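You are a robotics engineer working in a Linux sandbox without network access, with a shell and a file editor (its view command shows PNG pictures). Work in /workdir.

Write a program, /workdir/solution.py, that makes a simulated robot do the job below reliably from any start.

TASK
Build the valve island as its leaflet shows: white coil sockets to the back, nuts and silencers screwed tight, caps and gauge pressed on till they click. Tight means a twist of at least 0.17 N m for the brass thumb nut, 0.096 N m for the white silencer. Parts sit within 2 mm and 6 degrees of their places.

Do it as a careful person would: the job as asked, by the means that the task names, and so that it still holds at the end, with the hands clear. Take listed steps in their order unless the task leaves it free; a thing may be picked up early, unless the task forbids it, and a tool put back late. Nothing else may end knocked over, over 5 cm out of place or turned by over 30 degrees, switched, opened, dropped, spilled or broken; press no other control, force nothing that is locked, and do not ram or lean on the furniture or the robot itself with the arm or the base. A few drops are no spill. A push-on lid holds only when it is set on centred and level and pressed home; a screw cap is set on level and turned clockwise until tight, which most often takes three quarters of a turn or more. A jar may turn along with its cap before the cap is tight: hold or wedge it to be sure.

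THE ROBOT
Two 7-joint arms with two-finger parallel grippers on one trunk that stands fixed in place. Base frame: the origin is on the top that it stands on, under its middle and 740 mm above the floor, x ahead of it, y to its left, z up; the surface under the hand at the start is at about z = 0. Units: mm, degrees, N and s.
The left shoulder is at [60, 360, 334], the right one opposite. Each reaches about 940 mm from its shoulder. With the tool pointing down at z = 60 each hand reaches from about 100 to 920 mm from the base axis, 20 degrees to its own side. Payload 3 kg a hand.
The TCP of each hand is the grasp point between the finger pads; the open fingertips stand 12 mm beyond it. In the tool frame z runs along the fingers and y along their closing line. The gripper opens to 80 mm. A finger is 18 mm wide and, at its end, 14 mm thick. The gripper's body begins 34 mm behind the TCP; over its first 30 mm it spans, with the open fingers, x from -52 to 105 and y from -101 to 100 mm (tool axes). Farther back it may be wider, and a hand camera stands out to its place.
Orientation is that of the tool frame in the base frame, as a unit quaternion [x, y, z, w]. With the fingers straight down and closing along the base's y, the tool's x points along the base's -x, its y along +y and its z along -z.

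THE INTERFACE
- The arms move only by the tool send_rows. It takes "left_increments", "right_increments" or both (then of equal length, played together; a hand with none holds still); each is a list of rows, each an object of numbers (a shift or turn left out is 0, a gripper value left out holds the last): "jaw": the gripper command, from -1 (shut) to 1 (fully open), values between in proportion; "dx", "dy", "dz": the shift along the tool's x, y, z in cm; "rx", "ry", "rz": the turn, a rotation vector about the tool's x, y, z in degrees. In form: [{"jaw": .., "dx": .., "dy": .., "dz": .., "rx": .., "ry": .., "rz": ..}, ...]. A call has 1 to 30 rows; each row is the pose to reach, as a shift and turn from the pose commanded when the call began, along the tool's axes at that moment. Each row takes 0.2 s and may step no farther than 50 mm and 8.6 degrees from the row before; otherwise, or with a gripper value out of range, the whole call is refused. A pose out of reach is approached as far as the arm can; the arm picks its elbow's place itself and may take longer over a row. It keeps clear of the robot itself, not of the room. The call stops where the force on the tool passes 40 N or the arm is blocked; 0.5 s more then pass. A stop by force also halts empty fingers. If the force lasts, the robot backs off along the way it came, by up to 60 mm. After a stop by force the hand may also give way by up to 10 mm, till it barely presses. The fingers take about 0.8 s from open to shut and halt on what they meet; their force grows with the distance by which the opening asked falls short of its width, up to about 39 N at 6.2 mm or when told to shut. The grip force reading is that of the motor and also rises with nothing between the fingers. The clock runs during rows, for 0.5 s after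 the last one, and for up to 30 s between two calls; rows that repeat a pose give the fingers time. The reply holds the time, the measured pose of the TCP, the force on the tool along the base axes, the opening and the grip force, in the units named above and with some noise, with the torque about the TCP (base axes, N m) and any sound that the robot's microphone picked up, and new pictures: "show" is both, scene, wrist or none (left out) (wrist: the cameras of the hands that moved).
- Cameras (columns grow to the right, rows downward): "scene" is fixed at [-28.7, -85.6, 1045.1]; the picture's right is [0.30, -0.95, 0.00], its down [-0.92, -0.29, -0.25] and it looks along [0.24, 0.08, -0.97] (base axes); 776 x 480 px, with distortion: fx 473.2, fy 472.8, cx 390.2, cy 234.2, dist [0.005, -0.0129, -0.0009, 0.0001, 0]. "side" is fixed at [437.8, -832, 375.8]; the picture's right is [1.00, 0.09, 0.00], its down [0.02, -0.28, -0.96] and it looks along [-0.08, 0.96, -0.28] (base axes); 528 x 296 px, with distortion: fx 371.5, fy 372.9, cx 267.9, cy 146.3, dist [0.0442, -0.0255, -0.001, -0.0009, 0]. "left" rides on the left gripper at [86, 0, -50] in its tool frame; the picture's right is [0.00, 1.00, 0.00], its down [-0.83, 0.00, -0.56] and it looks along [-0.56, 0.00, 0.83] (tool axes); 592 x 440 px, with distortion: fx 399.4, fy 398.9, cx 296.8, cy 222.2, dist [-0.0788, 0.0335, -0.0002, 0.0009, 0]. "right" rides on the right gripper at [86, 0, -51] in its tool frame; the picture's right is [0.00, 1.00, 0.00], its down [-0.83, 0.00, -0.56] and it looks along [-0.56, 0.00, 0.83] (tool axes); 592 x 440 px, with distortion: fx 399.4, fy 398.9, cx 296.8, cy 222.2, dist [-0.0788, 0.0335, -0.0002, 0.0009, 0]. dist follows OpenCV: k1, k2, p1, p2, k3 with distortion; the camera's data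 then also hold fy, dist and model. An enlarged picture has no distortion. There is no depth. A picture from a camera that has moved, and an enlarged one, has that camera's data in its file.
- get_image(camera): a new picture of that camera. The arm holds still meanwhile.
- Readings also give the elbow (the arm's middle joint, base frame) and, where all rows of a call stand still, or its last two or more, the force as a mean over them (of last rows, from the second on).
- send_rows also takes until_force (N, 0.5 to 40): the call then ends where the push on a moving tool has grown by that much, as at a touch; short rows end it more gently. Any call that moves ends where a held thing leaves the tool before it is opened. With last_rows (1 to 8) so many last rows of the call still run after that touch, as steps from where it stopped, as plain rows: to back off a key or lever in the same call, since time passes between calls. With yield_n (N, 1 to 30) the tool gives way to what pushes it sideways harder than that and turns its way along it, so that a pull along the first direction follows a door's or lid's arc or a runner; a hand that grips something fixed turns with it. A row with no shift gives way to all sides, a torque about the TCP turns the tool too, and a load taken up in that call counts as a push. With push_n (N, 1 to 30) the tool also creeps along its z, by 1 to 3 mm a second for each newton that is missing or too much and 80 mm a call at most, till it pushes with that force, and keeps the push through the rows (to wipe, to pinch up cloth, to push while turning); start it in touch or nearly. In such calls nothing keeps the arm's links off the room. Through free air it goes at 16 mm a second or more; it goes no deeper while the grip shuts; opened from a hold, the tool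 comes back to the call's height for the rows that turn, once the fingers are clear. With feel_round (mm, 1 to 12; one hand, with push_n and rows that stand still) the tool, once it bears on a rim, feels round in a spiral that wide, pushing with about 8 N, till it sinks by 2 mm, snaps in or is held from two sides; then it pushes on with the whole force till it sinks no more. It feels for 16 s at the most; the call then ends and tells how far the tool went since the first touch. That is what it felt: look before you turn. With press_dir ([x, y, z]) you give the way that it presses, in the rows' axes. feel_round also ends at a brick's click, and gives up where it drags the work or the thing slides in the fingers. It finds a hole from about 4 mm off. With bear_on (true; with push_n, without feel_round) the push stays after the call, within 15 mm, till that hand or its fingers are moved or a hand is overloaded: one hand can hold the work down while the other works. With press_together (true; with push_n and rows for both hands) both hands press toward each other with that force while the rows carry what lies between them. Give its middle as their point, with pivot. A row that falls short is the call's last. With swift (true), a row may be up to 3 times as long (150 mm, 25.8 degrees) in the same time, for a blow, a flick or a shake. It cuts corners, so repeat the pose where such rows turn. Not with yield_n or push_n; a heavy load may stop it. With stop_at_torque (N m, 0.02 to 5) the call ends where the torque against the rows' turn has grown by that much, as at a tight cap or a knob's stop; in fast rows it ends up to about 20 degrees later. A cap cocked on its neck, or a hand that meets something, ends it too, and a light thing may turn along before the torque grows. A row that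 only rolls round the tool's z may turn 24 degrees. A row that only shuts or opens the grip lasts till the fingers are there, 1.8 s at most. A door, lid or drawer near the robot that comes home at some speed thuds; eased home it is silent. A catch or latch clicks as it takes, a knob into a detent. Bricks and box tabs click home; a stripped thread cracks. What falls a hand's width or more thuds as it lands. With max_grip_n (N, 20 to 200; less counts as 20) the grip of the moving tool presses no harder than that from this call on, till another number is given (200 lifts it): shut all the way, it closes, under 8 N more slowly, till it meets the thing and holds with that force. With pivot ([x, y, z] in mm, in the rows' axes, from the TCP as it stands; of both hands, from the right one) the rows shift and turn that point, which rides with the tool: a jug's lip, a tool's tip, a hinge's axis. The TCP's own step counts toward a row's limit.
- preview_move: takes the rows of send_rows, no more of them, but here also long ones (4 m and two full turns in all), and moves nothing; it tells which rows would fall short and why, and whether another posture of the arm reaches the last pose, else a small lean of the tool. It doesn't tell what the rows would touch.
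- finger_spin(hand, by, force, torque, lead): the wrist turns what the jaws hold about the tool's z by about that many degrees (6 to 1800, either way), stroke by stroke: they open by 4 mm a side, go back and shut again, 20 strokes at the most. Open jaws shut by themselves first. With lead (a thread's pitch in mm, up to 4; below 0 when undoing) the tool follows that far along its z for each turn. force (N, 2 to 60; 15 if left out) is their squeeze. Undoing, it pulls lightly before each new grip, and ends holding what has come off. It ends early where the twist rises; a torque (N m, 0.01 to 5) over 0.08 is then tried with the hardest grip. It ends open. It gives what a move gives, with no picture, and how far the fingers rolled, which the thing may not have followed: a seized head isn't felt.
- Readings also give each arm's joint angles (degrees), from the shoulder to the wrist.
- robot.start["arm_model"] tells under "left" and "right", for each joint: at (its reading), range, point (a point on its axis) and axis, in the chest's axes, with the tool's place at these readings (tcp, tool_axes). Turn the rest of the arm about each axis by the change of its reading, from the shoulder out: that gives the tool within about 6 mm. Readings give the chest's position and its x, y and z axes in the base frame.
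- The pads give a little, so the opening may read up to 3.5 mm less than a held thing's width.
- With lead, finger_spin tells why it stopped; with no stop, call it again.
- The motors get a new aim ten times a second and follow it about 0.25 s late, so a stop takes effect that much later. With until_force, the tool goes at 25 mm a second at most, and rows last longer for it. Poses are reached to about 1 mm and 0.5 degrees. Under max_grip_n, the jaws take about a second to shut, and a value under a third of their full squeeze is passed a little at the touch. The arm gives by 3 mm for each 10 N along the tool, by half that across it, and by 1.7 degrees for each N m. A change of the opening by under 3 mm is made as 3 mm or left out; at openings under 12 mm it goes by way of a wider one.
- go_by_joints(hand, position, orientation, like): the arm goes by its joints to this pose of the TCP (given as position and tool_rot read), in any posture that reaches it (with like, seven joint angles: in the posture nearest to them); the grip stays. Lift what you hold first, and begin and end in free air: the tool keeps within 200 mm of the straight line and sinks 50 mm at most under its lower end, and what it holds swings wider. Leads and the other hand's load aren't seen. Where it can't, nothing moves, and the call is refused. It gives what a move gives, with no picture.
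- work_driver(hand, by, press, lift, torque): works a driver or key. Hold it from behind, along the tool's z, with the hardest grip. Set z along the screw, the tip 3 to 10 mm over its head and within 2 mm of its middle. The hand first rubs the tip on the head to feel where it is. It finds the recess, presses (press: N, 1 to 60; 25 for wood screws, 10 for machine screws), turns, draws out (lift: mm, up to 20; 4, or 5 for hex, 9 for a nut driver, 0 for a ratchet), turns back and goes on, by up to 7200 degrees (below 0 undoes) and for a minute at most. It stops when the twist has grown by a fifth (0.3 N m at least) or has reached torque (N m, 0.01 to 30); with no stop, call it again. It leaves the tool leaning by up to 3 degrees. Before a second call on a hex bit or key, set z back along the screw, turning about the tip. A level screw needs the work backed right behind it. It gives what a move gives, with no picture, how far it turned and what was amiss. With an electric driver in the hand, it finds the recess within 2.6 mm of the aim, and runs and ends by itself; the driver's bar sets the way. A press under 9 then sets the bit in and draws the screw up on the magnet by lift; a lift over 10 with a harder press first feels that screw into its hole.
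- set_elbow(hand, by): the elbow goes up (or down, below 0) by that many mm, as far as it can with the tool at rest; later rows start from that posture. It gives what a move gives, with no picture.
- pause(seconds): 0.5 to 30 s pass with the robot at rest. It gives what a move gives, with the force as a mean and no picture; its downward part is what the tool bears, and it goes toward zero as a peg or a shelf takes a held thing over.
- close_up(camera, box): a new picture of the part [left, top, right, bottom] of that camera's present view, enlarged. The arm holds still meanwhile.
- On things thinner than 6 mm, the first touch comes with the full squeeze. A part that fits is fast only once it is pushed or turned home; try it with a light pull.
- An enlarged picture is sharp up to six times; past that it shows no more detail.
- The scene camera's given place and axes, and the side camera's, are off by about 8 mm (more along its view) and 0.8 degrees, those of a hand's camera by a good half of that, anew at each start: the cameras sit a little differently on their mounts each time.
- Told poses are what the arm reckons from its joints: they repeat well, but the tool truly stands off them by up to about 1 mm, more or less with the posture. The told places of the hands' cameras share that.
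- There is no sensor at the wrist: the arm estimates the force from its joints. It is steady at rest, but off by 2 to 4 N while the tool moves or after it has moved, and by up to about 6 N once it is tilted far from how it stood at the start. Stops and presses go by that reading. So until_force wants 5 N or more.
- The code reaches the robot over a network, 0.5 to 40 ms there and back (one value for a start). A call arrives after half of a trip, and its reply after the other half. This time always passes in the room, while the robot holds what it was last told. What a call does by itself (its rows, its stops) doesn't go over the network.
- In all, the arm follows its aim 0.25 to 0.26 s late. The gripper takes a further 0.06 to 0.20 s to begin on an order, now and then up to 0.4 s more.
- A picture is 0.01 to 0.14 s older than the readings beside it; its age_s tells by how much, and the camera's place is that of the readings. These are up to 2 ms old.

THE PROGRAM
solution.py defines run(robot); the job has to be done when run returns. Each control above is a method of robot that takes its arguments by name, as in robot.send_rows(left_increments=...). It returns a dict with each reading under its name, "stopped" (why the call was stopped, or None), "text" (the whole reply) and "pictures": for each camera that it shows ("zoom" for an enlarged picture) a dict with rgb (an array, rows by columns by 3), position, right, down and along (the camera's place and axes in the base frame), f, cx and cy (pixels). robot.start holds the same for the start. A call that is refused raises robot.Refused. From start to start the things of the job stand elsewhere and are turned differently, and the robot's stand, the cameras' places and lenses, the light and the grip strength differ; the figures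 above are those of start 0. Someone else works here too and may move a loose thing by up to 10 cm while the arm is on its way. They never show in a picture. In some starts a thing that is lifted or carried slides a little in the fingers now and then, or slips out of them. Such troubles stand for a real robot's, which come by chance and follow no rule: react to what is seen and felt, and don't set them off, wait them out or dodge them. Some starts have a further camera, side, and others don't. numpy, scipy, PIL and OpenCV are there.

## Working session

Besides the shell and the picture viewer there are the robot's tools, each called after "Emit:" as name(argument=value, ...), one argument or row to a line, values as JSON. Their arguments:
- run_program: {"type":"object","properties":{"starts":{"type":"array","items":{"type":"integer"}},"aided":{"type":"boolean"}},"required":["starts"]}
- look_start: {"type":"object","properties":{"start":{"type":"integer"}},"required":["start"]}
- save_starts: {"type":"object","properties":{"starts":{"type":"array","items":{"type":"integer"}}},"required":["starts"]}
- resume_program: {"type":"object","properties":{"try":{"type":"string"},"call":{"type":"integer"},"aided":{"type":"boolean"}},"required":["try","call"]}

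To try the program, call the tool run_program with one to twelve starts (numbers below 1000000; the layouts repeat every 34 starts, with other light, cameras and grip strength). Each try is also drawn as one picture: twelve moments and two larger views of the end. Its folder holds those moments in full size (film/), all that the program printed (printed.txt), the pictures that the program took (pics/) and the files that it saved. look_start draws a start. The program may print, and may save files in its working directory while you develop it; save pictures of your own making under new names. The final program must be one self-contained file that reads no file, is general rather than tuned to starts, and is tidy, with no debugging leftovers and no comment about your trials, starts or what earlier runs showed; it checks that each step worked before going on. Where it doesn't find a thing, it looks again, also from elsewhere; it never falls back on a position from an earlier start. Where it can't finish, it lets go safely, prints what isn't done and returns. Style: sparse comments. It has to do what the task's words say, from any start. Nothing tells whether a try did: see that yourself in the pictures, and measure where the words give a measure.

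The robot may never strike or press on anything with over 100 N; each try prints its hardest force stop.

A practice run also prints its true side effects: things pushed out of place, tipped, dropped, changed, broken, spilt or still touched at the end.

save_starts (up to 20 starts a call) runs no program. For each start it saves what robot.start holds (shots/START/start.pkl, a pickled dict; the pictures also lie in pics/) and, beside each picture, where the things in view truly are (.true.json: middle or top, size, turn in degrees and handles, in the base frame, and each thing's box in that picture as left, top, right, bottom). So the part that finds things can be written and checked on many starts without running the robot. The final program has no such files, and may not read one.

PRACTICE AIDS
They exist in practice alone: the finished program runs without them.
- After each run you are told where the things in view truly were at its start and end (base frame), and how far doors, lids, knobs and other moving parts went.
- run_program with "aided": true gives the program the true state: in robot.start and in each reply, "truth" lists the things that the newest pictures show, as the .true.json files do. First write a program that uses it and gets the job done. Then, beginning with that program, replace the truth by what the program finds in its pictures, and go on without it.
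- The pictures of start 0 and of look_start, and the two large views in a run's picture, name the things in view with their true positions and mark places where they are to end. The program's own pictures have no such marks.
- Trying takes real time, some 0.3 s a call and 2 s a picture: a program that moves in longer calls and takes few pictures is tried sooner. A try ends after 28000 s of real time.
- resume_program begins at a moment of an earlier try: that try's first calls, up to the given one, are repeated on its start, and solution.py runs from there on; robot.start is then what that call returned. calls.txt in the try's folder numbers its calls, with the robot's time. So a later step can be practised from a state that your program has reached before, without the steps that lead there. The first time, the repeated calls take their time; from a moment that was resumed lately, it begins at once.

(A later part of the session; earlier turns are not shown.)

```bash
cd /workdir; cat src/p7_room.py src/p1_kin.py
```

```text
# ---------------------------------------------------------------- keeping clear

# Boxes in tool axes, as x, y and z ranges: body, back plate, camera, its bracket and the wrist.
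BODY = np.array([[-23, 23, -101, 101, -58, -34], [-32, 32, -101, 101, -104, -58], [-52, -23, -25, 25, -90, -47],
                 [68, 96, -17, 17, -68, -32], [96, 105, -17, 17, -62, -40], [25, 70, -8, 8, -100, -58],
                 [-48, 48, -48, 48, -260, -104], [-32, 32, -92, 92, -150, -104]], float)
BOX_CORNERS = np.array([[x, y, z] for x in (0, 1) for y in (2, 3) for z in (4, 5)])
# In the island's frame: the back wall, the window, and the upper edge of its sill.
WALL, WINDOW, SILL = 420.0, -730.0, (-605.0, 135.0)
# What the robot itself keeps between its parts, and about how well the balls tell that.
MARGIN, DOUBT = 30.0, 8.0
MAST_FOOT = [rod(103, 0, 46), prism(oblong(72, 72), 46, 63), rod(62, 63, 88),
             prism(oblong(180, 56, 6), 88, 105, at=(-16, 0))]


def finger_boxes(opening):
    w = opening / 2
    one = np.array([[-9, 9, w, w + 14.5, -6, 12], [-10, 10, w, w + 21, -20, -6], [-11, 11, w, w + 28, -34, -20]])
    return np.vstack([one, one[:, [0, 1, 3, 2, 4, 5]] * (1, 1, -1, -1, 1, 1)])


def bounds(opening, load=None):
    """Boxes round the fingers, the rest of the hand, and a load that is given as a part and its pose there."""
    boxes = [finger_boxes(opening), BODY]
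    if load:
        corners = apply(load[1], load[0].shape.corners)
        boxes.append(np.c_[corners.min(0), corners.max(0)].reshape(1, 6))
    return np.vstack(boxes)


class Room:
    """What stands on the bench, and ways for the arms to get about among it."""

    def __init__(self, rig):
        self.rig, self.things, self.island, self.table = rig, [], None, 0.0
        self.loads = dict.fromkeys(HANDS)
        self.parking, self.slots, self.trail, self.barred = {}, [], {hand: [] for hand in HANDS}, []
        for (hand, arm), side in zip(rig.arms.items(), (1, -1)):
            q = arm.postures(shift(320, 470 * side, 620) @ DOWN)
            self.parking[hand] = q[np.argmin(np.abs(q[:, [0, 2, 4]]).sum(1))]
        columns = [rod(width, 0, height, at=arm.shoulder[:2]) for arm in rig.arms.values()
                   for width, height in ((144, 140), (112, 300))]
        self.stand = np.vstack([Shape(MAST_FOOT, spacing=4).cloud, Shape(columns, spacing=8).cloud])
        self.update()

    def update(self):
        """To be called when things have come, gone or moved."""
        cloud = np.vstack([apply(t.T, t.shape.cloud) for t in self.things] + [self.stand])
        self.cloud, self.tree, self.tall = cloud.T.copy(), cKDTree(cloud), cKDTree(cloud[cloud[:, 2] > self.table + 60])

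    def named(self, name):
        return [t for t in self.things if t.name == name]

    def others(self, *things):
        return [t for t in self.things if t not in things]

    def replace(self, old, new):
        self.things = self.others(*old) + list(new)
        self.update()

    def plane_gaps(self, points):
        gap = points[..., 2] - self.table
        if self.island is not None:
            u, v, z = np.moveaxis(apply(inv(self.island), points), -1, 0)
            sill = np.hypot((u - SILL[0]).clip(0), (z - SILL[1]).clip(0))
            gap = np.min([gap, WALL - v, u - WINDOW, sill], 0)
        return gap

    def box_gaps(self, T, boxes, far=25.0):
        """Distances, up to far, from boxes in the axes of T to the things and to the table and walls."""
        corners = apply(T, boxes[:, BOX_CORNERS])
        flat = self.plane_gaps(corners).min(1)
        low, high = corners.min((0, 1))[:, None] - far, corners.max((0, 1))[:, None] + far
        near = self.cloud.compress(((self.cloud > low) & (self.cloud < high)).all(0), 1)
        near, gaps = T[:3, :3].T @ (near - T[:3, 3:]), np.full(len(boxes), far)
        for i, box in enumerate(boxes[..., None] if near.size else ()):
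            out = np.maximum(box[::2] - near, near - box[1::2])
            out = out.compress(out.max(0) < far, 1)
            if out.size:
                gaps[i] = min(far, (np.linalg.norm(out.clip(0), axis=0) + out.max(0).clip(None, 0)).min())
        return gaps, flat

    def hand_gaps(self, T, opening):
        """The room round the fingers, round the rest of the hand, and under the fingertips."""
        gaps, flat = self.box_gaps(T, bounds(opening))
        return gaps[:6].min(), min(gaps[6:].min(), flat[6:].min()), flat[:6].min()

    def outward(self, T):
        """The level direction from the nearest of the mast and the arms' bases to T."""
        away = (T[:3, 3] - [0 * UP, *(arm.shoulder for arm in self.rig.arms.values())]) * (1, 1, 0)
        return unit(away[np.argmin(np.linalg.norm(away, axis=1))])

    def way_up(self, hand, q, T, opening, load, least=45.0):
        """Two poses that lead from T to over the island, straight up and then, where the arm is cramped, aside;
        the posture at the second, if there is one; and the least that the arm spares on the way."""
        arm, boxes, out = self.rig.arms[hand], bounds(opening, load), self.outward(T)
        low = apply(T, boxes[:, BOX_CORNERS])[..., 2].min()
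        start, top = shift(z=least) @ T, shift(z=max(self.table + 130 - low, least)) @ T
        best, cramped = (start, top, None, -np.inf), self.spare(hand, arm.balls(q, opening))[0] < 40
        first = self.follow(hand, q, start, opening) if cramped else q
        for aside, bend, lean in ((0, 0, 0), (45, 0, 0), (90, 0, 0), (70, 70, 0), (70, -70, 0), (55, 0, 14)):
            leaning = twist(np.r_[0, 0, 0, lean * np.cross(out, UP)]) @ top
            high = pose(top[:3, 3] + apply(turn("z", bend), aside * out), leaning[:3, :3])
            way = np.linspace(start, high, 6)[1:] if aside else [high]
            if first is not None and min(np.min(self.box_gaps(P, boxes)) for P in way) > 6:
                if (found := self.follow(hand, first, high, opening)) is not None:
                    spares = self.spare(hand, arm.balls(np.vstack([(q + first) / 2, np.linspace(first, found, 5)]), opening))
                    if (spare := min(spares.min(), spares[-1] - DOUBT)) > best[3] + 1:
                        best = start, high, found, spare
                    if spare > min(DOUBT, spares[:2].min() - 1):
                        break
        return best

    def spare(self, hand, balls, beside=None):
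        """By how much the arm keeps farther from the robot's parts than the robot insists on, with the other arm
        parked or at beside."""
        arm, second = self.rig.arms[hand], self.rig.arms[other(hand)]
        fixed = np.vstack([second.bulk(self.parking[other(hand)] if beside is None else beside), arm.foot,
                           MAST_BALLS - (0, 0, 0, MARGIN - 7)])
        out = arm.link_of >= 2
        gaps = [ball_gap(balls[:, out], arm.radii[out], fixed[:, :3], fixed[:, 3]),
                arm.own_gap(balls, 0, 4), arm.own_gap(balls, 1, 5), arm.own_gap(balls, 3, 6)]
        return np.min(gaps, 0) - MARGIN

    def arm_gaps(self, hand, q, opening=40.0, beside=None):
        """For each posture, the room from the arm's links to things and walls, and what it has to spare."""
        arm = self.rig.arms[hand]
        balls, links = arm.balls(q, opening), (arm.link_of >= 2) & (arm.link_of <= 5)
        room = np.minimum(self.plane_gaps(balls[:, links]),
                          self.tall.query(balls[:, links], distance_upper_bound=150)[0]) - arm.radii[links]
        return np.minimum(room.min(1), arm.own_gap(balls, 4, 6) + 10) - 10, self.spare(hand, balls, beside)

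    def postures(self, hand, T, least=0.0, opening=40.0):
        """The postures that reach T with room to spare, the cost of each and what it spares, the cheapest first."""
        arm = self.rig.arms[hand]
        q = arm.postures(T, 6.0)
        if not len(q):
            return q, np.zeros(0), np.zeros(0)
        gap, spare = self.arm_gaps(hand, q, opening)
        cost = (12 * np.exp(-arm.slack(q) / 10) + 6 * np.exp(-(q[:, 3] - arm.limits[3, 0]) / 25)
                + 8 * np.exp(-gap.clip(0) / 20) + 8 * np.exp(-spare.clip(-DOUBT) / 12)
                + (q[:, 2] / 60) ** 2 + (q[:, 4] / 70) ** 2 + 5 * (q[:, 5] < -10))
        order = [i for i in np.argsort(cost) if min(gap[i], spare[i] + DOUBT) > least]
        return q[order], cost[order], spare[order]

    def follow(self, hand, q, T, opening):
        """The posture for T that is nearest to q, if there is one close by."""
        found, cost, _ = self.postures(hand, T, 0, opening)
        if len(found):
            change = np.linalg.norm(found - q, axis=1)
            best = np.argmin(change + 2 * cost)
            if change[best] < 70:
                return found[best]
        return None

    def leeway(self, hand, q):
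        """For each posture, by how much the room round arm, hand and load passes what a swing needs."""
        opening = self.rig.opening(hand)
        boxes = bounds(opening, self.loads[hand])
        hands = np.array([np.min(self.box_gaps(T, boxes)) for T in self.rig.arms[hand].tools(q)])
        links, spare = self.arm_gaps(hand, q, opening, self.rig.joints(other(hand)))
        return np.array([hands - 18, links - 8, spare - 2 * DOUBT])

    def is_free(self, hand, postures):
        """Whether the arm can swing through these postures; near its ends the way may be as tight as they are."""
        q = np.vstack([np.linspace(a, b, int(np.abs(b - a).max() / 4) + 4) for a, b in itertools.pairwise(postures)])
        spare = self.leeway(hand, q)
        way = np.r_[0, np.linalg.norm(np.diff(self.rig.arms[hand].tools(q)[:, :3, 3], axis=0), axis=1).cumsum()]
        at_ends = np.minimum(spare[:, :1] + 0.1 * way, spare[:, -1:] + 0.1 * (way[-1] - way)) - 1
        return (spare >= np.minimum(0, at_ends)).all()

    def detours(self, hand, a, b):
        """Lists of postures to pass on the way from a to b, the shortest first."""
        arm = self.rig.arms[hand]
        yield []
        ends = [a, b]
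        for lift, out in ((40, 0), (90, 0), (170, 0), (40, 60), (120, 110)):
            for i, q in enumerate((a, b)):
                T = arm.tools(q)[0]
                raised = self.follow(hand, q, shift(*out * self.outward(T) + lift * UP) @ T, self.rig.opening(hand))
                ends[i] = ends[i] if raised is None else raised
            yield ends
        chance, back = np.random.default_rng(0), self.trail[hand][:-5:-1]
        for attempt in range(90):
            middle = self.parking[hand] + chance.normal(0, 20, 7) * (attempt > 2)
            middle[6] = (a[6] + b[6]) / 2
            if arm.slack(middle) > 5:
                yield ([ends[0], middle, ends[1]], [middle], back[:attempt % 4 + 1] + [middle])[attempt % 3]

    def route(self, hand, q):
        """The stops on a free way to the posture q, with none of the hops that have failed."""
        start = self.rig.joints(hand)
        for via in self.detours(hand, start, q):
            legs = [(a, b) for a, b in itertools.pairwise([start, *via, q]) if np.abs(b - a).max() > 0.5]
            stops = [p for a, b in legs for p in
                     np.linspace(a, b, int(np.abs((b - a) * (1, 1, 1, 1, 0.6, 0.8, 0.3)).max() / 50) + 2)[1:]]
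            hops = [np.r_[hop] for hop in itertools.pairwise([start, *stops])]
            if all(np.abs(hop - old).max() > 8 for hop in hops for side, old in self.barred if side == hand) \
                    and self.is_free(hand, [start, *via, q]):
                return stops
        raise Trouble("there is no free way for the arm")

    def hop(self, hand, T, q):
        """One stretch of a way; False if the robot declines it."""
        rig, start = self.rig, self.rig.joints(hand)
        self.barred.append((hand, np.r_[start, q]))
        try:
            reply = rig.swing(hand, T, q)
        except Trouble:
            way = [*rig.arms[hand].tools(np.linspace(start, q, 7)[1:-1]), T]
            if not (alike(T, rig.tool(hand), np.inf, 150) and rig.can_glide(hand, *way)):
                return False
            reply = rig.glide(hand, *way, step=30)
        self.trail[hand].append(start)
        if reply["stopped"] or np.linalg.norm((rig.tool(hand) - T)[:3, 3]) > 8:
            raise Trouble("the arm was stopped on its way")
        self.barred.pop()
        return True

    def travel(self, hand, q, T=None):
        """Swings the arm through free air to the posture q, which has the tool at T."""
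        arm = self.rig.arms[hand]
        for _ in range(6):
            for stop in (stops := self.route(hand, q)):
                if not self.hop(hand, T if T is not None and stop is stops[-1] else arm.tools(stop)[0], stop):
                    break
                if stop is not stops[-1] and np.abs(self.rig.joints(hand) - stop).max() > 20:
                    break
            else:
                return
        raise Trouble("the robot declines all ways for the arm")

    def allows(self, hand, T):
        """Whether the robot itself counts this pose as clear of its body."""
        self.park(other(hand))
        fault = self.rig.preview(hand, [untwist(inv(self.rig.tool(hand)) @ T)])
        return not fault or "another posture" in fault

    def reach(self, hand, T):
        """Brings the tool to T, with the other arm parked."""
        q, cost, _ = self.postures(hand, T)
        if not len(q):
            raise Trouble("out of reach")
        self.park(other(hand))
        self.travel(hand, q[np.argmin(cost + np.linalg.norm(q - self.rig.joints(hand), axis=1) / 60)], T)

    def park(self, hand, within=12):
        if np.abs(self.rig.joints(hand) - self.parking[hand]).max() > within:
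            self.travel(hand, self.parking[hand])


# ---------------------------------------------------------------- arm model

def axis_rotations(axis, degrees):
    a = np.radians(degrees)[..., None, None]
    K = axis[..., [[0, 2, 1], [2, 1, 0], [1, 0, 2]]] * [[0, -1, 1], [1, 0, -1], [-1, 1, 0]]
    return np.eye(3) + np.sin(a) * K + (1 - np.cos(a)) * (K @ K)


def angle_about(axis, u, v):
    """The turn about axis that takes u towards v."""
    along = (u @ axis) * (v @ axis)
    return np.degrees(np.arctan2(np.cross(u, v) @ axis, (u * v).sum(-1) - along))


def two_turns(a, b, u, v, branch):
    """Turns about a and b (at right angles) with Ra Rb u = v."""
    ca, cb = v @ a, u @ b
    rest = (u * u).sum(-1) - ca ** 2 - cb ** 2
    side = branch * np.sqrt(np.maximum(rest, 0))
    mid = ca[:, None] * a + cb[:, None] * b + side[:, None] * np.cross(a, b)
    return angle_about(a, mid, v), angle_about(b, u, mid), rest > 0


def ball_row(a, b, radius, count):
    return [[*p, radius] for p in np.linspace(a, b, count)]


# Balls, as centre and radius, that fill the foot and each link; from the shoulder, with every joint at zero.
FOOT_BALLS = np.array([[4, 0, -277, 73], [3, 0, -231, 76], [-68, 0, -259, 73]], float)
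LINK_BALLS = [[[-2, 0, -147, 40], [-14, 10, -62, 45], [-6, 6, 11, 55], [-8, -81, 10, 42], [-8, -75, -20, 34]],
              [[0, 75, 19, 53], [0, 0, 70, 56], [0, 0, 140, 56], [0, 37, 70, 56]],
              [[0, 0, 250, 56], [82, 0, 316, 56], [80, 52, 317, 55], [41, 28, 283, 56]],
              [[82, -56, 316, 56], [5, 0, 386, 55], [41, -28, 350, 56]],
              [[0, 0, 490, 55], [20, 10, 547, 48], [-3, 35, 625, 38], [8, 92, 720, 33]],
              [[11, 0, 709, 61], [-44, 0, 700, 46], [-83, 0, 663, 42], [-76, 0, 703, 51]]]
# The same in tool axes for the flange, the gripper's body, the camera, the back plate and a shut finger.
HAND_BALLS = ([[0, 0, -142, 41]] + ball_row((0, -70, -108), (0, 70, -108), 24, 2)
              + ball_row((0, -67, -86), (0, 67, -86), 26, 4) + ball_row((0, -82, -48), (0, 82, -48), 18, 5)
              + [[100, -10, -58, 2], [100, 10, -58, 2], [-16, 0, -62, 38]])
FINGER_BALLS = np.array([[0, 8, 2, 11], [0, 12, -22, 12]], float)
# The camera mast and its head, in the base frame.
MAST_BALLS = np.array(ball_row((0, 0, 105), (-162, 0, 800), 20, 22) + [[-175, 0, 890, 110]], float)


class Arm:
    """Kinematics of one arm, and balls that enclose its links."""

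    def __init__(self, model, chest):
        self.limits, self.errors = np.array(model["range"], float), np.zeros(10)
        self.axes = unit(np.array(model["axis"], float) @ chest[:3, :3].T)
        self.points = apply(chest, model["point"])
        self.tool = chest @ pose(model["tcp"], Rotation.from_matrix(np.array(model["tool_axes"]).T).as_matrix())
        # Restate the model with every joint at zero.
        links = self.links(-np.array(model["at"], float)[None])[0]
        self.axes = np.array([T[:3, :3] @ a for T, a in zip(links, self.axes)])
        self.points = np.array([apply(T, p) for T, p in zip(links, self.points)])
        self.tool = links[6] @ self.tool
        self.shoulder, self.wrist = self.points[1], self.points[5]
        hand = np.vstack([HAND_BALLS, FINGER_BALLS, FINGER_BALLS * (1, -1, 1, 1)])
        balls = np.vstack([np.vstack(LINK_BALLS) + (*self.shoulder, 0), np.c_[apply(self.tool, hand[:, :3]), hand[:, 3]]])
        self.link_of = np.repeat(range(7), [*map(len, LINK_BALLS), len(hand)])
        self.centres, self.radii, self.foot = balls[:, :3], balls[:, 3], FOOT_BALLS + (*self.shoulder, 0)
        self.spread = np.outer(np.r_[np.zeros(len(balls) - 4), 0.5, 0.5, -0.5, -0.5], self.tool[:3, 1])

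    def links(self, q):
        out = np.tile(np.eye(4), (len(q), 7, 1, 1))
        out[..., :3, :3] = axis_rotations(self.axes, q)
        out[..., :3, 3] = self.points - (out[..., :3, :3] @ self.points[..., None])[..., 0]
        for i in range(1, 7):
            out[:, i] = out[:, i - 1] @ out[:, i]
        return out

    def tools(self, q):
        return self.links(np.atleast_2d(q))[:, 6] @ self.tool

    def bias(self, q):
        """What takes a told pose to the true one, given the errors learnt for the joints and the arm's place."""
        told, true = self.tools([q, q + self.errors[:7]])
        return shift(*self.errors[7:]) @ true @ inv(told)

    def balls(self, q, opening=40.0):
        T = self.links(np.atleast_2d(q))[:, self.link_of]
        return np.einsum("nbij,bj->nbi", T[..., :3, :3], self.centres + opening * self.spread) + T[..., :3, 3]

    def bulk(self, q):
        """The foot's and the links' balls in one posture."""
        return np.vstack([self.foot, np.c_[self.balls(q)[0], self.radii]])

    def postures(self, T, step=4.0, margin=4.0):
        """All joint solutions for a tool pose, one family member per step of the last joint."""
        a, p = self.axes, self.points
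        q7 = np.arange(self.limits[6, 0] + margin, self.limits[6, 1] - margin, step)
        R7 = axis_rotations(a[6], q7)
        whole = T @ inv(self.tool)
        seen = np.einsum("nij,j->ni", R7, apply(inv(whole), self.shoulder) - p[6]) + p[6] - self.wrist
        upper, lower = self.shoulder - p[3], self.wrist - p[3]
        lu, ll = np.linalg.norm(upper), np.linalg.norm(lower)
        cos = (lu ** 2 + ll ** 2 - (seen ** 2).sum(1)) / (2 * lu * ll)
        q4 = (angle_about(a[3], lower, upper) - np.degrees(np.arccos(np.clip(cos, -1, 1)))) % 360
        R4 = axis_rotations(a[3], q4)
        wanted = np.einsum("nji,j->ni", R4, upper) - lower
        found = []
        for wrist_branch in (1, -1):
            q5, q6, ok = two_turns(a[4], a[5], seen, wanted, wrist_branch)
            rest = R4 @ axis_rotations(a[4], q5) @ axis_rotations(a[5], q6) @ R7
            R123 = whole[:3, :3] @ rest.transpose(0, 2, 1)
            for shoulder_branch in (1, -1):
                q1, q2, _ = two_turns(a[0], a[1], np.tile(a[2], (len(q7), 1)), R123 @ a[2], shoulder_branch)
                R3 = (axis_rotations(a[0], q1) @ axis_rotations(a[1], q2)).transpose(0, 2, 1) @ R123
                q3 = angle_about(a[2], a[1], R3 @ a[1])
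                found.append(np.c_[q1, q2, q3, q4, q5, q6, q7][ok & (abs(cos) < 1)])
        q = np.vstack(found)
        return q[self.slack(q) > margin]

    def slack(self, q):
        return np.minimum(q - self.limits[:, 0], self.limits[:, 1] - q).min(-1)

    def own_gap(self, balls, near, far):
        """Least distance from the links up to near to those from far on."""
        near, far = self.link_of <= near, self.link_of >= far
        return ball_gap(balls[:, far], self.radii[far], balls[:, near], self.radii[near])


def ball_gap(a, ra, b, rb):
    square = (a * a).sum(-1)[..., :, None] + (b * b).sum(-1)[..., None, :] - 2 * a @ np.swapaxes(b, -1, -2)
    return (np.sqrt(np.maximum(square, 0)) - ra[:, None] - rb).min((-1, -2))
```

```bash
cd /workdir; cat dev/logwrap.py dev/exp2.py dev/d.sh; for r in 014_start*; do :; done; for r in runs/014_start*; do echo "== $r"; grep -v '^\[' $r/printed.txt | cut -c1-110 | sort | uniq -c | sort -rn | head -8; done
```

```text
import pickle as _pickle, time as _time, traceback as _tb
_LOG, _CAP = None, 4500
class _Late(BaseException): pass
def _dbg(*a):
    with open("dbg.txt", "a") as f: print(_LOG.n if _LOG else "", *[np.round(x, 2) if isinstance(x, (float, np.ndarray)) else x for x in a], file=f)
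class _Log:
    def __init__(s, robot):
        s.r, s.Refused, s.start, s.n = robot, robot.Refused, robot.start, 0; s.t0 = _time.time()
        s.f = open("calls.pkl", "wb"); s.put("start", {}, robot.start, 0)
    def put(s, name, args, reply, dt):
        reply = dict(reply)
        if "pictures" in reply: reply["pictures"] = {c: {k: v for k, v in p.items() if k != "rgb"} for c, p in reply["pictures"].items()}
        _pickle.dump((name, args, reply, dt), s.f); s.f.flush()
    def __getattr__(s, name):
        def f(**k):
            t = _time.time(); s.n += 1
            if t - s.t0 > _CAP: raise _Late()
            try: r = getattr(s.r, name)(**k)
            except s.Refused as e:
                s.put(name, k, {"refused": str(e)}, _time.time() - t); raise
            s.put(name, k, r, _time.time() - t); return r
        return f
def _state(room):
    rig = room.rig
    th = lambda t: (t.name, t.T, t.score, t.fitted, [s.corners for s in t.shape.solids] if t.name == "strangers" else None)
    return dict(n=_LOG.n, island=room.island, things=[th(t) for t in room.things], loads={h: l and (th(l[0]), l[1]) for h, l in room.loads.items()},
                cams={h: (c.fix, c.mat, c.arm.errors, c.mount, c.offset) for h, c in rig.cameras.items()})
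def _spy(cls, name, before=None, after=None):
    f = getattr(cls, name, None)
    if f is None: return
    def g(s, *a, **k):
        x = before(s, *a, **k) if before else None
        r = f(s, *a, **k)
        if after: after(s, r, x, *a, **k)
        return r
    setattr(cls, name, g)
def _save(room, tag):
    with open("states.pkl", "ab") as f: _pickle.dump({**_state(room), "tag": tag}, f)
def _look(s, hand): _save(_ROOM[0], "look")
_ROOM = []
_spy(Room, "__init__", None, lambda s, r, x, rig: _ROOM.append(s))
_spy(Rig, "look", lambda s, hand: _ROOM[-1].island is not None and _save(_ROOM[-1], "look"))
_spy(Worker, "fit_part", lambda s, b: (_save(s.room, "step"), _dbg("STEP", b.name, "t", s.rig.state["time_s"])))
_spy(Worker, "move", lambda s, p: _dbg(" plan", p.hand, "at", p.part.centre.round(), "tilt", round(tilt_of(p.part.T)), "slant", round(tilt_of(p.pick.T @ DOWN)), round(tilt_of(p.place.T @ DOWN)), "w", p.hold[2], p.pick.opening, "lift", p.pick.lift, p.place.lift, "cost", p.cost, "to", p.berth.base.name if p.berth.base else (p.berth.spot.round(), p.berth.tilt, round(tilt_of(p.goal))), "INPLACE" * (p.place is p.pick), "ROUGH" * p.hold.rough, p.part.name))
_spy(Finder, "confirm", lambda s, v, p: p.T, lambda s, r, x, v, p: _dbg("  confirm", untwist(inv(x) @ p.T)[[0, 1, 5]], p.score))
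_spy(Finder, "in_hand", None, lambda s, r, _, v, p, x, hold: _dbg("  in_hand", np.r_[apply(r[0], hold[0]) - apply(x, hold[0]), untwist(r[0] @ inv(x))[3:]], r[1], "op", [s.rig.opening(h) for h in HANDS]))
def _extra(s, r, x, control, **k):
    more = {a: b for a, b in r.items() if not a.startswith(("left_", "right_", "chest")) and a not in ("text", "pictures", "time_s") and b is not None}
    more = {a: str(b)[:70] for a, b in more.items() if "joints allow" not in a and "head pan" not in a and "so far" not in a and a != "taken" and "changed by as much" not in str(b)}
    if more and control not in ("preview_move", "finger_spin"): _dbg("   >", control, more)
_spy(Rig, "call", None, _extra)
_spy(Finder, "drift", None, lambda s, r, x, v, b, *a: _dbg("  drift", untwist(inv(b.T) @ r @ b.T)[[0, 1, 2, 5]]))
_spy(Finder, "askew", None, lambda s, r, x, v, p, e: _dbg("  askew", untwist(inv(p.T) @ r.T), r.score))
_spy(Planner, "clearing_move", lambda s, st: _time.process_time(), lambda s, r, x, st: (r or _time.process_time() - x > 5) and _dbg(" CLEAR", r and r.part.name, round(_time.process_time() - x)))
_spy(Finder, "changes", None, lambda s, r, x: _dbg("  changes", *[p.round() for p in r]))
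_spy(Finder, "inspect", None, lambda s, r, x, n, p, f: _dbg("  inspect", p.round(), r and r.score))
_spy(Worker, "peck", None, lambda s, r, x, *a: _dbg("  peck", r))
_spy(Finder, "search", lambda s, *a, **k: _dbg(" search", *a), lambda s, r, x, *a, **k: _dbg(" found", *((r.centre.round(), round(tilt_of(r.T)), r.score) if r else [None])))
_spy(Worker, "verify", None, lambda s, r, x, *a: _dbg("  verify", *(r if isinstance(r, tuple) else [r])))
_spy(Worker, "lower", None, lambda s, r, x, *a, **k: s.rig.state["stopped"] and _dbg("  stop", r))
_spy(Trouble, "__init__", lambda s, *a: _dbg("  TROUBLE", *a))
_run = run
def run(robot):
    global _LOG
    t, c = _time.time(), _time.process_time()
    _LOG = _Log(robot)
    try: _run(_LOG)
    except _Late: print("WALL CAP")
    except Exception: print(_tb.format_exc()[-900:])
    print("wall", round(_time.time() - t), "cpu", round(_time.process_time() - c))
def _mech(s, r, x, control, **k):
    if control == "finger_spin" or "push_n" in k or k.get("until_force", 0) > 10:
        h = k.get("hand") or min(HANDS, key=lambda h: s.tool(h)[2, 3])
        _dbg("   #", control, k.get("until_force", ""), (inv(_ROOM[-1].island) @ s.tool(h))[:3, 3], "op", s.opening(h), r.get("fingers rolled", ""), r.get("strokes", ""), (r["stopped"] or "")[:60] if control == "finger_spin" or "push_n" in k else "", r.get("heard", ""))
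_spy(Rig, "call", None, _mech)
_spy(Room, "allows", None, lambda s, r, x, h, T: r or _dbg("  denied", h, T[:3, 3].round(), round(tilt_of(T @ DOWN))))
_spy(Room, "hop", None, lambda s, r, x, h, T, q: r or _dbg("  declined", h, T[:3, 3].round(), q.round(), s.arm_gaps(h, q, s.rig.opening(h), s.rig.joints(other(h)))[1].round()))

_fit, _bad = Worker.fit_part, []
def _fit_part(s, b):
    names = {x.name for x in _bad}
    under = any(np.linalg.norm((x.T - b.T)[:2, 3]) < 15 for x in _bad if x.name != "bar")
    if under or (b.name in ("bar", "nut") and names - {"nut"}): _bad.append(b); return True
    if not _fit(s, b): _bad.append(b); print("FAILED", b.name)
    return True
Worker.fit_part = _fit_part
#!/bin/bash
# d.sh run from to : dbg lines between call numbers
grep -v "head pan" /workdir/runs/$1/dbg.txt | awk -v a=${2:-0} -v b=${3:-99999} '$1>=a && $1<=b' | sed -e 's/  */ /g' -e 's/\[ /[/g' | cut -c1-${W:-150}
== runs/014_start100
      1 wall 3441 cpu 134
      1 seal: no way to set the seal down
      1 red valve: the red valve is not home
      1 blue valve: there is no free way for the arm
      1 block: the block slipped out of the fingers
      1 Putting the seal down: no way to set the seal down
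      1 Clearing the way: the silencer was not gripped
      1 Clearing the way: the silencer is not where it was
== runs/014_start101
      1 wall 3347 cpu 132
      1 green valve: the arm cannot go down there
      1 coil: the coil was not gripped
      1 coil: the coil is not where it was
== runs/014_start72
      1 wall 3470 cpu 183
      1 seal: the arm cannot go down there
      1 nut: the arm cannot go down there
      1 coil: no way to set the coil down
      1 block: the block was not gripped
      1 block: the block slipped out of the fingers
      1 block: the block is not where it was
== runs/014_start78
      2 block: the hands cannot get at it
      1 wall 2080 cpu 115
      1 FAILED block
== runs/014_start83
      1 wall 3355 cpu 287
      1 block: the block slipped out of the fingers
      1 No block was found.
      1 FAILED block
== runs/014_start86
      1 wall 2675 cpu 100
== runs/014_start93
      4 coil: the coil slipped out of the fingers
      1 wall 3328 cpu 153
      1 silencer: the silencer slipped out of the fingers
      1 nut: the nut slipped out of the fingers
      1 coil: the coil was not gripped
      1 coil: the coil is not where it was
      1 coil: the coil is not home
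== runs/014_start94
      2 Clearing the way: the silencer was not gripped
      2 Clearing the way: no room for the fingers at the silencer
      1 wall 3120 cpu 147
      1 nut: the coil is not where it was
== runs/014_start96
      1 wall 3046 cpu 141
      1 red valve: the silencer is not where it was
      1 gauge: the hand met something at the gauge
      1 Clearing the way: the silencer was not gripped
== runs/014_start97
      1 wall 3785 cpu 169
      1 red valve: no way to set the red valve down
      1 nut: the nut slipped out of the fingers
      1 gauge: there is no free way for the arm
      1 coil: the coil slipped out of the fingers
      1 blue valve: no way to set the blue valve down
      1 bar: there is no free way for the arm
== runs/014_start98
      7 red valve: there is no free way for the arm
      1 wall 3478 cpu 144
      1 coil: the coil is not home
== runs/014_start99
      1 wall 3311 cpu 124
      1 nut: the nut was not gripped
      1 nut: the nut slipped out of the fingers
      1 nut: the nut is not where it was
```

```bash
cd /workdir; cat dev/lib.py dev/t135.py dev/t121.py dev/t134.py; cat src/p8_survey.py | sed -n 1,206p
```

```text
import os;os.environ['OMP_NUM_THREADS']=os.environ['OPENBLAS_NUM_THREADS']='1'
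import sys,pickle,json,time,glob
sys.path.insert(0,'/workdir/dev')
for _f in sorted(glob.glob('/workdir/src/p*.py')): exec(compile(open(_f).read(),_f,'exec'))
from sheet import sheet
np.set_printoptions(precision=2,suppress=True,linewidth=200)
def start(s): return pickle.load(open(f'/workdir/shots/{s}/start.pkl','rb'))
def things(s):
    seen={}
    for f in glob.glob(f'/workdir/shots/{s}/pics/*.true.json'):
        for t in json.load(open(f))['things']: seen[(t['name'],tuple(t['centre']))]=t
    return list(seen.values())
def arms(s=0):
    d=start(s);c=pose(d['chest position'],np.array(d['chest axes']).T)
    return {h:Arm(d['arm_model'][h],c) for h in HANDS}
def views_of(run,cams=None):
    cams=cams or {}
    out=[]
    for p in pickle.load(open(f'/workdir/runs/{run}/log.pkl','rb')):
        v=View(p,cams.setdefault(p['cam'],Camera()));v.p=p;out.append(v)
    return out
def overlay(view,items,z=4,pad=12,others=(),box=None):
    O=[Outline(view,s,T,[*others,*[x for x in items if x[1] is not T]]) for s,T in items]
    uv=np.vstack([o.uv for o in O]+[np.zeros((0,2))])
    if box is None:
        if len(uv)==0: return view.rgb
        lo=np.maximum(uv.min(0)-pad,0).astype(int);hi=np.minimum(uv.max(0)+pad,(view.width,view.height)).astype(int)
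    else: lo,hi=np.maximum(np.array(box[:2]),0).astype(int),np.array(box[2:]).astype(int)
    im=cv2.resize(view.rgb[lo[1]:hi[1],lo[0]:hi[0]],None,fx=z,fy=z,interpolation=cv2.INTER_CUBIC)
    for p in uv: cv2.circle(im,tuple((((p-lo+.5)*z-.5)*8).astype(int).tolist()),int(8*max(1,z/4)),(255,0,255),-1,cv2.LINE_AA,3)
    return im
def calls(run):
    out=[]
    with open(f'/workdir/runs/{run}/calls.pkl','rb') as f:
        while True:
            try: out.append(pickle.load(f))
            except Exception: break
    files=sorted(glob.glob(f'/workdir/runs/{run}/pics/*.png'),key=lambda x:int(os.path.basename(x).split('_')[0]));used={}
    for name,args,reply,dt in out:
        for cam,p in reply.get('pictures',{}).items():
            mine=[x for x in files if x.endswith(f'_{cam}.png')]
            k=used.get(cam,0)
            while k<len(mine) and np.abs(np.array(json.load(open(mine[k][:-3]+'json'))['position'] if json.load(open(mine[k][:-3]+'json')).get('position') else p['position'])-p['position']).max()>.2: k+=1
            if k<len(mine): p['file']=mine[k]
            used[cam]=k+1
    return out
def loaded(reply):
    r=dict(reply)
    if 'pictures' in r: r['pictures']={c:{**p,'rgb':cv2.imread(p['file'])[:,:,::-1].copy()} for c,p in r['pictures'].items() if 'file' in p}
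    return r
class Replay:
    """Feeds the logged replies back, whatever is asked, as long as the controls match."""
    class Refused(Exception): pass
    def __init__(s,run): s.log=calls(run);s.start=loaded(s.log[0][2]);s.i=0
    def __getattr__(s,name):
        def f(**k):
            s.i+=1
            if s.i>=len(s.log) or s.log[s.i][0]!=name: raise EOFError(f'replay differs at {s.i}: {name}')
            if 'refused' in s.log[s.i][2]: raise s.Refused(s.log[s.i][2]['refused'])
            return loaded(s.log[s.i][2])
        return f
def run_views(run,upto=10**9):
    """The rig and the hand views of a run, without replaying its logic."""
    R=Replay(run);rig=Rig(R);vs=[]
    for i,(name,args,reply,dt) in enumerate(R.log[1:upto],1):
        if name=='get_image' and args['camera'] in HANDS and 'refused' not in reply:
            R.i=i-1;v=rig.look(args['camera']);v.call=i;v.hand=args['camera'];v.opening=rig.opening(v.hand);v.q=rig.joints(v.hand);vs.append(v)
        elif name!='get_image': rig.state.update({k:x for k,x in reply.items() if k!='pictures'})
    return rig,vs
def surveyed(run,upto=10**9):
    """A Survey as it stands after the cameras are settled, from a run's pictures."""
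    import os
    rig,vs=run_views(run,upto);room=Room(rig);sv=Survey(room);f=f'/workdir/runs/{run}/sight.pkl'
    if os.path.exists(f): Ts=pickle.load(open(f,'rb'))
    else: Ts=[sight_manifold(v) for v in vs];pickle.dump(Ts,open(f,'wb'))
    sv.views=vs;sv.sightings=[(v,T) for v,T in zip(vs,Ts) if T is not None]
    T=shift(*np.median([T[:2,3] for v,T in sv.sightings],0),28)@turn('z',-90)
    room.things=[Thing('manifold',T),Thing('fittings',T)];sv.set_island(T);sv.settle_cameras()
    return sv
def states(d):
    out=[]
    with open(d+'/states.pkl','rb') as f:
        while True:
            try: out.append(pickle.load(f))
            except Exception: return out
def restore(room,st):
    def th(name,T,score,fitted,solids):
        shape=None
        if solids: shape=Shape([Solid([(c[c[:,2]==z,:2],z) for z in np.unique(c[:,2])]) for c in solids],(),3.)
        t=Thing(name,T,score,shape);t.fitted=fitted;return t
    room.island=st['island'];room.table=room.island[2,3]-DECK;room.things=[th(*t) for t in st['things']];room.update()
    room.loads={h:l and (th(*l[0]),l[1]) for h,l in st['loads'].items()}
    for h,(fix,mat,err,*more) in st['cams'].items():
        c=room.rig.cameras[h];c.fix,c.mat,c.arm.errors=fix,mat,np.r_[err,0,0,0][:10]
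        if more: c.mount,c.offset=more
class Past:
    """A logged run: at(n) gives the room as it stood at picture call n, with that view."""
    def __init__(s,run):
        s.R=Replay(run);s.S=states(f'/workdir/runs/{run}');s.rig=Rig(s.R);s.room=Room(s.rig);s.sv=Survey(s.room);s.F=Finder(s.sv)
        s.pics=[i for i,c in enumerate(s.R.log) if c[0]=='get_image']
    def at(s,n):
        s.rig.state=dict(s.R.start)
        for name,args,reply,dt in s.R.log[1:n+1]: s.rig.state.update({k:x for k,x in reply.items() if k!='pictures'})
        st=[x for x in s.S if x['n']<n or (x['n']==n and x['tag']=='step')];restore(s.room,st[-1])
        if s.R.log[n][0]=='get_image' and s.R.log[n][1]['camera'] in HANDS:
            s.R.i=n-1;h=s.R.log[n][1]['camera'];v=Rig.look(s.rig,h);v.hand=h;v.call=n;return v
def save(name,ims,cols=3,w=None):
    H=max(i.shape[0] for i in ims);W=max(i.shape[1] for i in ims);rows=-(-len(ims)//cols)
    out=np.zeros((rows*H,cols*W,3),np.uint8)
    for k,i in enumerate(ims): out[k//cols*H:k//cols*H+i.shape[0],k%cols*W:k%cols*W+i.shape[1]]=i
    if w and out.shape[1]>w: out=cv2.resize(out,None,fx=w/out.shape[1],fy=w/out.shape[1],interpolation=cv2.INTER_AREA)
    cv2.imwrite(f'/workdir/tmp/{name}.png',out[:,:,::-1])
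def marked(view,shape,T,others=(),size=330,r=None):
    """Crop with edge points, green where borne out."""
    o=Outline(view,shape,T,others,3.);c=view.project(apply(T,shape.middle));r=r or int(shape.radius*view.focal[0]/np.linalg.norm(view.eye-apply(T,shape.middle)))+8;z=size/(2*r)
    M=np.float32([[z,0,(r-c[0])*z],[0,z,(r-c[1])*z]]);im=cv2.warpAffine(view.rgb,M,(size,size),flags=cv2.INTER_CUBIC)
    if o.count:
        off,m=o.peaks(1.5);g=np.exp(-.5*off**2)*np.minimum(m/.6,1)
        for p,x in zip(o.uv,g): cv2.circle(im,tuple(((M@np.r_[p,1])*8).astype(int).tolist()),10,(int(255*(1-x)),int(255*x),0),-1,cv2.LINE_AA,3)
    cv2.putText(im,'%.2f f%.2f'%(rate([view],shape,T,others),tone_fill(view,shape,T,others)),(3,16),0,.55,(255,255,0),1)
    return im
from lib import *
run,a,b=sys.argv[1],int(sys.argv[2]),int(sys.argv[3]);C=calls(run);np.set_printoptions(precision=1)
for n in range(a,b+1):
    name,k,r,dt=C[n]
    if name=='preview_move': print(n,'prev',r['text'].partition('would fall short')[2][:90]);continue
    if 'refused' in r: print(n,name,'REFUSED',r['refused'][:80]);continue
    h=k.get('hand') or next((x[:-11] for x in k if x.endswith('_increments')),None)
    if not h: print(n,name);continue
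    print(n,name[:4],h[0],len(k.get(h+'_increments',[])),k.get('until_force',''),np.array(r[h+'_position']),'op',r[h+'_opening'],'F',np.array(r[h+'_wrist_force']),'M',np.array(r[h+'_wrist_torque']),np.round(r[h+'_joint angles']).astype(int),(r['stopped'] or '')[:int(sys.argv[4]) if len(sys.argv)>4 else 45])
from lib import *
import collections
np.set_printoptions(precision=0)
run,name=sys.argv[1:3];at=np.array(eval(sys.argv[3]),float)
P=Past(run);n=[x['n'] for x in P.S if x['tag']=='step'][int(sys.argv[4]) if len(sys.argv)>4 else 0];P.at(n);room=P.room;room.allows=lambda h,T:True
pl=Planner(room);part=min(room.named(name),key=lambda t:np.linalg.norm(t.centre[:2]-at));print(part.centre,[(t.name,t.centre) for t in room.others(part) if np.linalg.norm(t.centre-part.centre)<120])
for rough in(0,1):
    C=collections.Counter();ex={}
    for base,hold,T in pl.grips(part,rough):
        st=pl.clearance(T,hold.width,3. if rough else 5.)
        if not st: C['room']+=1;continue
        for h in HANDS:
            q=room.rig.arms[h].postures(st.T,6.)
            if not len(q): k='ik'
            else:
                g,s=room.arm_gaps(h,q,st.opening)
                k='gap' if g.max()<=0 else 'spare' if np.minimum(g,s+DOUBT).max()<=0 else 'ok' if pl.posture(h,copy.copy(st),None,0) else 'way'
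                ex.setdefault((h,k),[]).append((round(tilt_of(T@DOWN)),round(heading_of(T)),round(g.max()),round(s.max())))
            C[h,k]+=1
    print(rough,dict(C));[print(k,v[:6]) for k,v in ex.items()]
from lib import *
ims=[]
for run,ns in eval(sys.argv[1]):
    P=Past(run)
    for n in ns:
        n=min(P.pics,key=lambda k:abs(k-n));v=P.at(n)
        name,a,r,dt=P.R.log[n]
        near=[t for t in P.room.things if t.name in KINDS and np.linalg.norm(t.centre-v.tool[:3,3])<110]
        im=overlay(v,[(t.shape,t.T) for t in near],z=1,box=(0,0,592,440)).copy();cv2.putText(im,run[4:]+' '+str(n),(3,16),0,.55,(255,255,0),1);ims.append(im)
        for k in range(n+1,n+5):
            name,a,r,dt=P.R.log[k];h=v.hand
            if name=='send_rows': print(run,k,list(a.values())[0][-1].get('jaw',''),np.round(r[h+'_position'],1),'op',r[h+'_opening'],'F',r[h+'_gripper_force'],np.round(r[h+'_wrist_force']),(r['stopped'] or '')[:40])
save('a',ims,3,1600)


# ---------------------------------------------------------------- looking about

def calibrate(sightings, island):
    """The island's pose, the hand cameras' true mounts and the joint errors, from views of the manifold."""
    cameras, data = list(dict.fromkeys(view.camera for view, _ in sightings)), []
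    for view, T in sightings:
        view.locate(view.told)
        o = Outline(view, SHAPES["manifold"], T, (), 3.0)
        offset, merit = o.peaks(1.0)
        good = (merit > 0.55) & (abs(offset) < 1.0) & (o.own[:, 2] > -0.1)
        weight = np.sqrt(o.weight[good] / o.weight[good].sum()) * np.linalg.norm(view.eye - T[:3, 3]) / view.focal[0]
        data.append((view, o.own[good], o.normal[good], (o.uv + offset[:, None] * o.normal)[good], weight))
    prior = np.r_[[30, 30, 1, 0.05, 0.05, 5], np.tile([6, 6, 10] + [0.6] * 3 + [0.07] * 7 + [0.7] * 3, len(cameras))]

    def misses(x):
        for camera, own in zip(cameras, x[6:].reshape(-1, 16)):
            camera.fix, camera.arm.errors = twist(own[:6]), own[6:]
        T, out = island @ twist(x[:6]), []
        for view, own, normal, seen, weight in data:
            view.locate()
            out.append(weight * ((view.project(apply(T, own)) - seen) * normal).sum(1))
        return out

    x = least_squares(lambda x: np.concatenate([0.06 * x / prior, *misses(x)]), np.zeros(len(prior))).x
    return island @ twist(x[:6]), [np.linalg.norm(miss) for miss in misses(x)]


def sight_manifold(view):
    """The manifold's pose as this view has it; the port pattern alone leaves station, row and scale open."""
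    spots = []
    for rise in (0, -10, 10, -20, 20, -30, 30):
        spots.append(spot_manifold(view, DECK + rise))
        score, G = max(spots, key=lambda s: s[0])
        if score > 0.62:
            break
    if score < 0.4:
        return None
    shape, ray, found = SHAPES["manifold"], view.eye - G[:3, 3], []
    spreads = max(1.0, view.focal[0] / np.linalg.norm(ray)) * np.array([3, 2, 1.5, 1, 0.7])
    for u, rise, v in itertools.product((0, -34, 34), (0, -8, 8), (0, -9, 9)):
        T = shift(*(rise * ray / ray[2])) @ G @ shift(u, v)
        T = fit([view], shape, T, free=(9, 9, 9, 1, 1, 5), spreads=spreads)
        found.append((Outline(view, shape, T).agreement(), T))
        if found[-1][0] > 0.8:
            break
    agreement, T = max(found, key=lambda f: f[0])
    return T if agreement > 0.45 else None


class Survey:
    """Finds the island, learns the hand cameras on it, and finds the things round it."""

    def __init__(self, room):
        self.room, self.rig = room, room.rig
        self.views, self.sightings, self.outlooks, self.scene_spot = [], [], None, None

    def set_island(self, T):
        room = self.room
        room.island, room.table = T, T[2, 3] - DECK
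        for thing in room.things:
            if thing.name in ("manifold", "fittings"):
                thing.T = T
        room.update()

    def locate_island(self):
        room, rig = self.room, self.rig
        scene = View(rig.state["pictures"]["scene"], Camera())
        T = sight_manifold(scene)
        if T is not None:
            self.scene_spot = scene.on_level(scene.project(T[:3, 3]), DECK)[0]
        for hand, y in (("left", 300), ("right", -100), ("left", 100), ("left", 520), ("right", -350)):
            if T is None:
                room.reach(hand, rig.gaze(hand, np.array([280, y, 0.0]), 0, 480, 0))
                T = sight_manifold(rig.look(hand))
        if T is None:
            raise Trouble("the manifold was not found")
        T = shift(*T[:2, 3], DECK) @ turn("z", yaw_of(T))
        # Until the leaflets are found, the whole back of the bench counts as taken up by them.
        room.things = [Thing("manifold", T), Thing("fittings", T)]
        room.things += [Thing("leaflet", T @ shift(u, 150, -DECK)) for u in (-220, 200, 620)]
        self.set_island(T)

    def learn_camera(self, hand):
        room, rig = self.room, self.rig

        def posture(yaw, distance, slant):
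            T = rig.gaze(hand, room.island[:3, 3], yaw, distance, slant)
            q, cost, _ = room.postures(hand, T, 10)
            if len(q) and cost[0] < 9 and min(room.hand_gaps(T, 80)) > 20:
                return q[0, 6], T
            return None

        shots = []
        for distance, slant, picks in ((200, 34, (0, 0.5, 1)), (250, 0, (0.25, 0.75)), (230, 50, (0.5,))):
            options = [p for yaw in range(0, 360, 15) if (p := posture(yaw, distance, slant))]
            options.sort(key=lambda p: p[0])
            shots += [options[round(f * (len(options) - 1))] for f in picks if options]
        for _, T in sorted(shots, key=lambda p: p[0]):
            try:
                room.reach(hand, T)
            except Trouble:
                continue
            self.add(rig.look(hand))
        if sum(view.camera is rig.cameras[hand] for view, _ in self.sightings) < 3:
            raise Trouble(f"the {hand} camera could not be set up on the manifold")

    def add(self, view):
        self.views.append(view)
        if view.inside(view.project(self.room.island[:3, 3]), 30) and (T := sight_manifold(view)) is not None:
            self.sightings.append((view, T))

    def settle_cameras(self):
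        for hand in HANDS:
            self.rig.learn_mount(hand)
        middle = np.median([T[:3, 3] for _, T in self.sightings], axis=0)
        sightings = [(view, T) for view, T in self.sightings if np.linalg.norm(T[:3, 3] - middle) < 45]
        while True:
            if min(sum(view.camera is c for view, _ in sightings) for c in self.rig.cameras.values()) < 3:
                raise Trouble("the views of the manifold do not agree")
            T, misses = calibrate(sightings, self.room.island)
            if max(misses) < 1.0:
                break
            sightings.pop(np.argmax(misses))
        self.set_island(T)
        for view in self.views:
            view.locate()
        mat = apply(T, [[u, v, -DECK] for u in range(-380, 380, 10) for v in range(-100, 160, 10)])
        for camera in self.rig.cameras.values():
            seen = []
            for view in self.views:
                if view.camera is camera:
                    uv = view.project(mat)
                    seen += list(view.sample(view.smooth, uv)[self.visible(view, mat)])
                    view.cache.clear()
            camera.mat = np.log(np.median(seen, axis=0) + 8)

    def visible(self, view, points):
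        seen = view.inside(view.project(points), 22)
        seen[seen] = ~view.hidden(points[seen], posed(t for t in self.room.things if t.name == "manifold"))
        return seen

    def plan_outlooks(self):
        """Poses from which a hand's camera overlooks a part of the bench, and the spots that each shows."""
        room, rig = self.room, self.rig
        spots = apply(room.island, [[u, v, 15 - DECK] for u in range(-600, 561, 20) for v in range(-340, 341, 20)])
        local = apply(inv(room.island), spots)
        self.spots = spots[(spots[:, 0] > -60) & ((local[:, 1] < 230) | (abs(abs(local[:, 0]) - 330) < 130))]
        self.outlooks = []
        for hand in HANDS:
            for u in (-430, -220, 0, 220, 400):
                for v, yaw in [(v, yaw) for v in (-190, -40, 120) for yaw in range(0, 360, 45)]:
                    T = rig.gaze(hand, apply(room.island, (u, v, -DECK)), yaw, 440, 5)
                    q, cost, _ = room.postures(hand, T, 15)
                    if len(q) and cost[0] < 7 and min(room.hand_gaps(T, 80)) > 24:
                        view = copy.copy(rig.lenses[hand])
                        view.locate(T @ rig.cameras[hand].mount)
                        view.screens = rig.screens(hand, T, 80, {**room.parking, hand: q[0]})
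                        self.outlooks.append((hand, T, q[0], self.visible(view, self.spots)))

    def next_view(self, wanted, hands=HANDS):
        """Takes the picture that shows most of the wanted spots, and wants these less from then on."""
        rig = self.rig
        gains = [(wanted @ shown) * (hand in hands) * (1 - np.abs(q - rig.joints(hand)).max() / 1500)
                 for hand, _, q, shown in self.outlooks]
        for i in np.argsort(gains)[::-1][:6]:
            hand, T, q, shown = self.outlooks[i]
            try:
                view = self.look_from(hand, q, T)
            except Trouble:
                continue
            wanted[shown] *= 0.2
            return view
        raise Trouble("no place to look from")

    def look_from(self, hand, q, T):
        self.room.park(other(hand))
        self.room.travel(hand, q, T)
        if self.rig.opening(hand) < 75:
            self.rig.jaws(hand, 80)
        return self.rig.look(hand)

    def overview(self):
        """The scene camera's picture with both arms parked, roughly set right on the manifold."""
        for hand in HANDS:
            self.room.park(hand, 1)
        picture = self.rig.call("get_image", camera="scene")["pictures"]["scene"]
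        view = View(picture, Camera(), screens=[self.rig.bulk(self.room.parking)])
        if self.scene_spot is not None:
            view.locate(shift(*(self.room.island[:3, 3] - self.scene_spot)[:2]) @ view.frame)
        return view

    def explore(self):
        self.locate_island()
        self.plan_outlooks()
        wanted = np.ones(len(self.spots))
        for hand, side in zip(HANDS, (1, -1)):
            self.learn_camera(hand)
            mine = wanted * (side * self.spots[:, 1] > -60)
            for _ in range(5):
                if max(mine @ shown for h, _, _, shown in self.outlooks if h == hand) < 60:
                    break
                self.add(self.next_view(mine, [hand]))
                wanted[self.visible(self.views[-1], self.spots)] *= 0.2
        self.settle_cameras()
```

```bash
cd /workdir/dev; grep -n "no free way" ../runs/014_start98/dbg.txt | head -3; n=$(grep "no free way" ../runs/014_start98/dbg.txt | head -1 | cut -d' ' -f1); W=170 ./d.sh 014_start98 $((n-12)) $((n+45)); for r in 97 100; do echo == $r; for n in $(grep "no free way" ../runs/014_start$r/dbg.txt | cut -d' ' -f1); do W=170 ./d.sh 014_start$r $((n-4)) $((n+6)); echo; done; done
```

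```text
59:339   TROUBLE there is no free way for the arm
62:436   TROUBLE there is no free way for the arm
64:513   TROUBLE there is no free way for the arm
336 confirm [-0.34 -0. 0.02] 0.8
339 TROUBLE there is no free way for the arm
== 97
481 TROUBLE there is no free way for the arm

1025 TROUBLE there is no free way for the arm

== 100
360 confirm [-0.39 1.6 -0.03] 0.86
364 TROUBLE there is no free way for the arm
```

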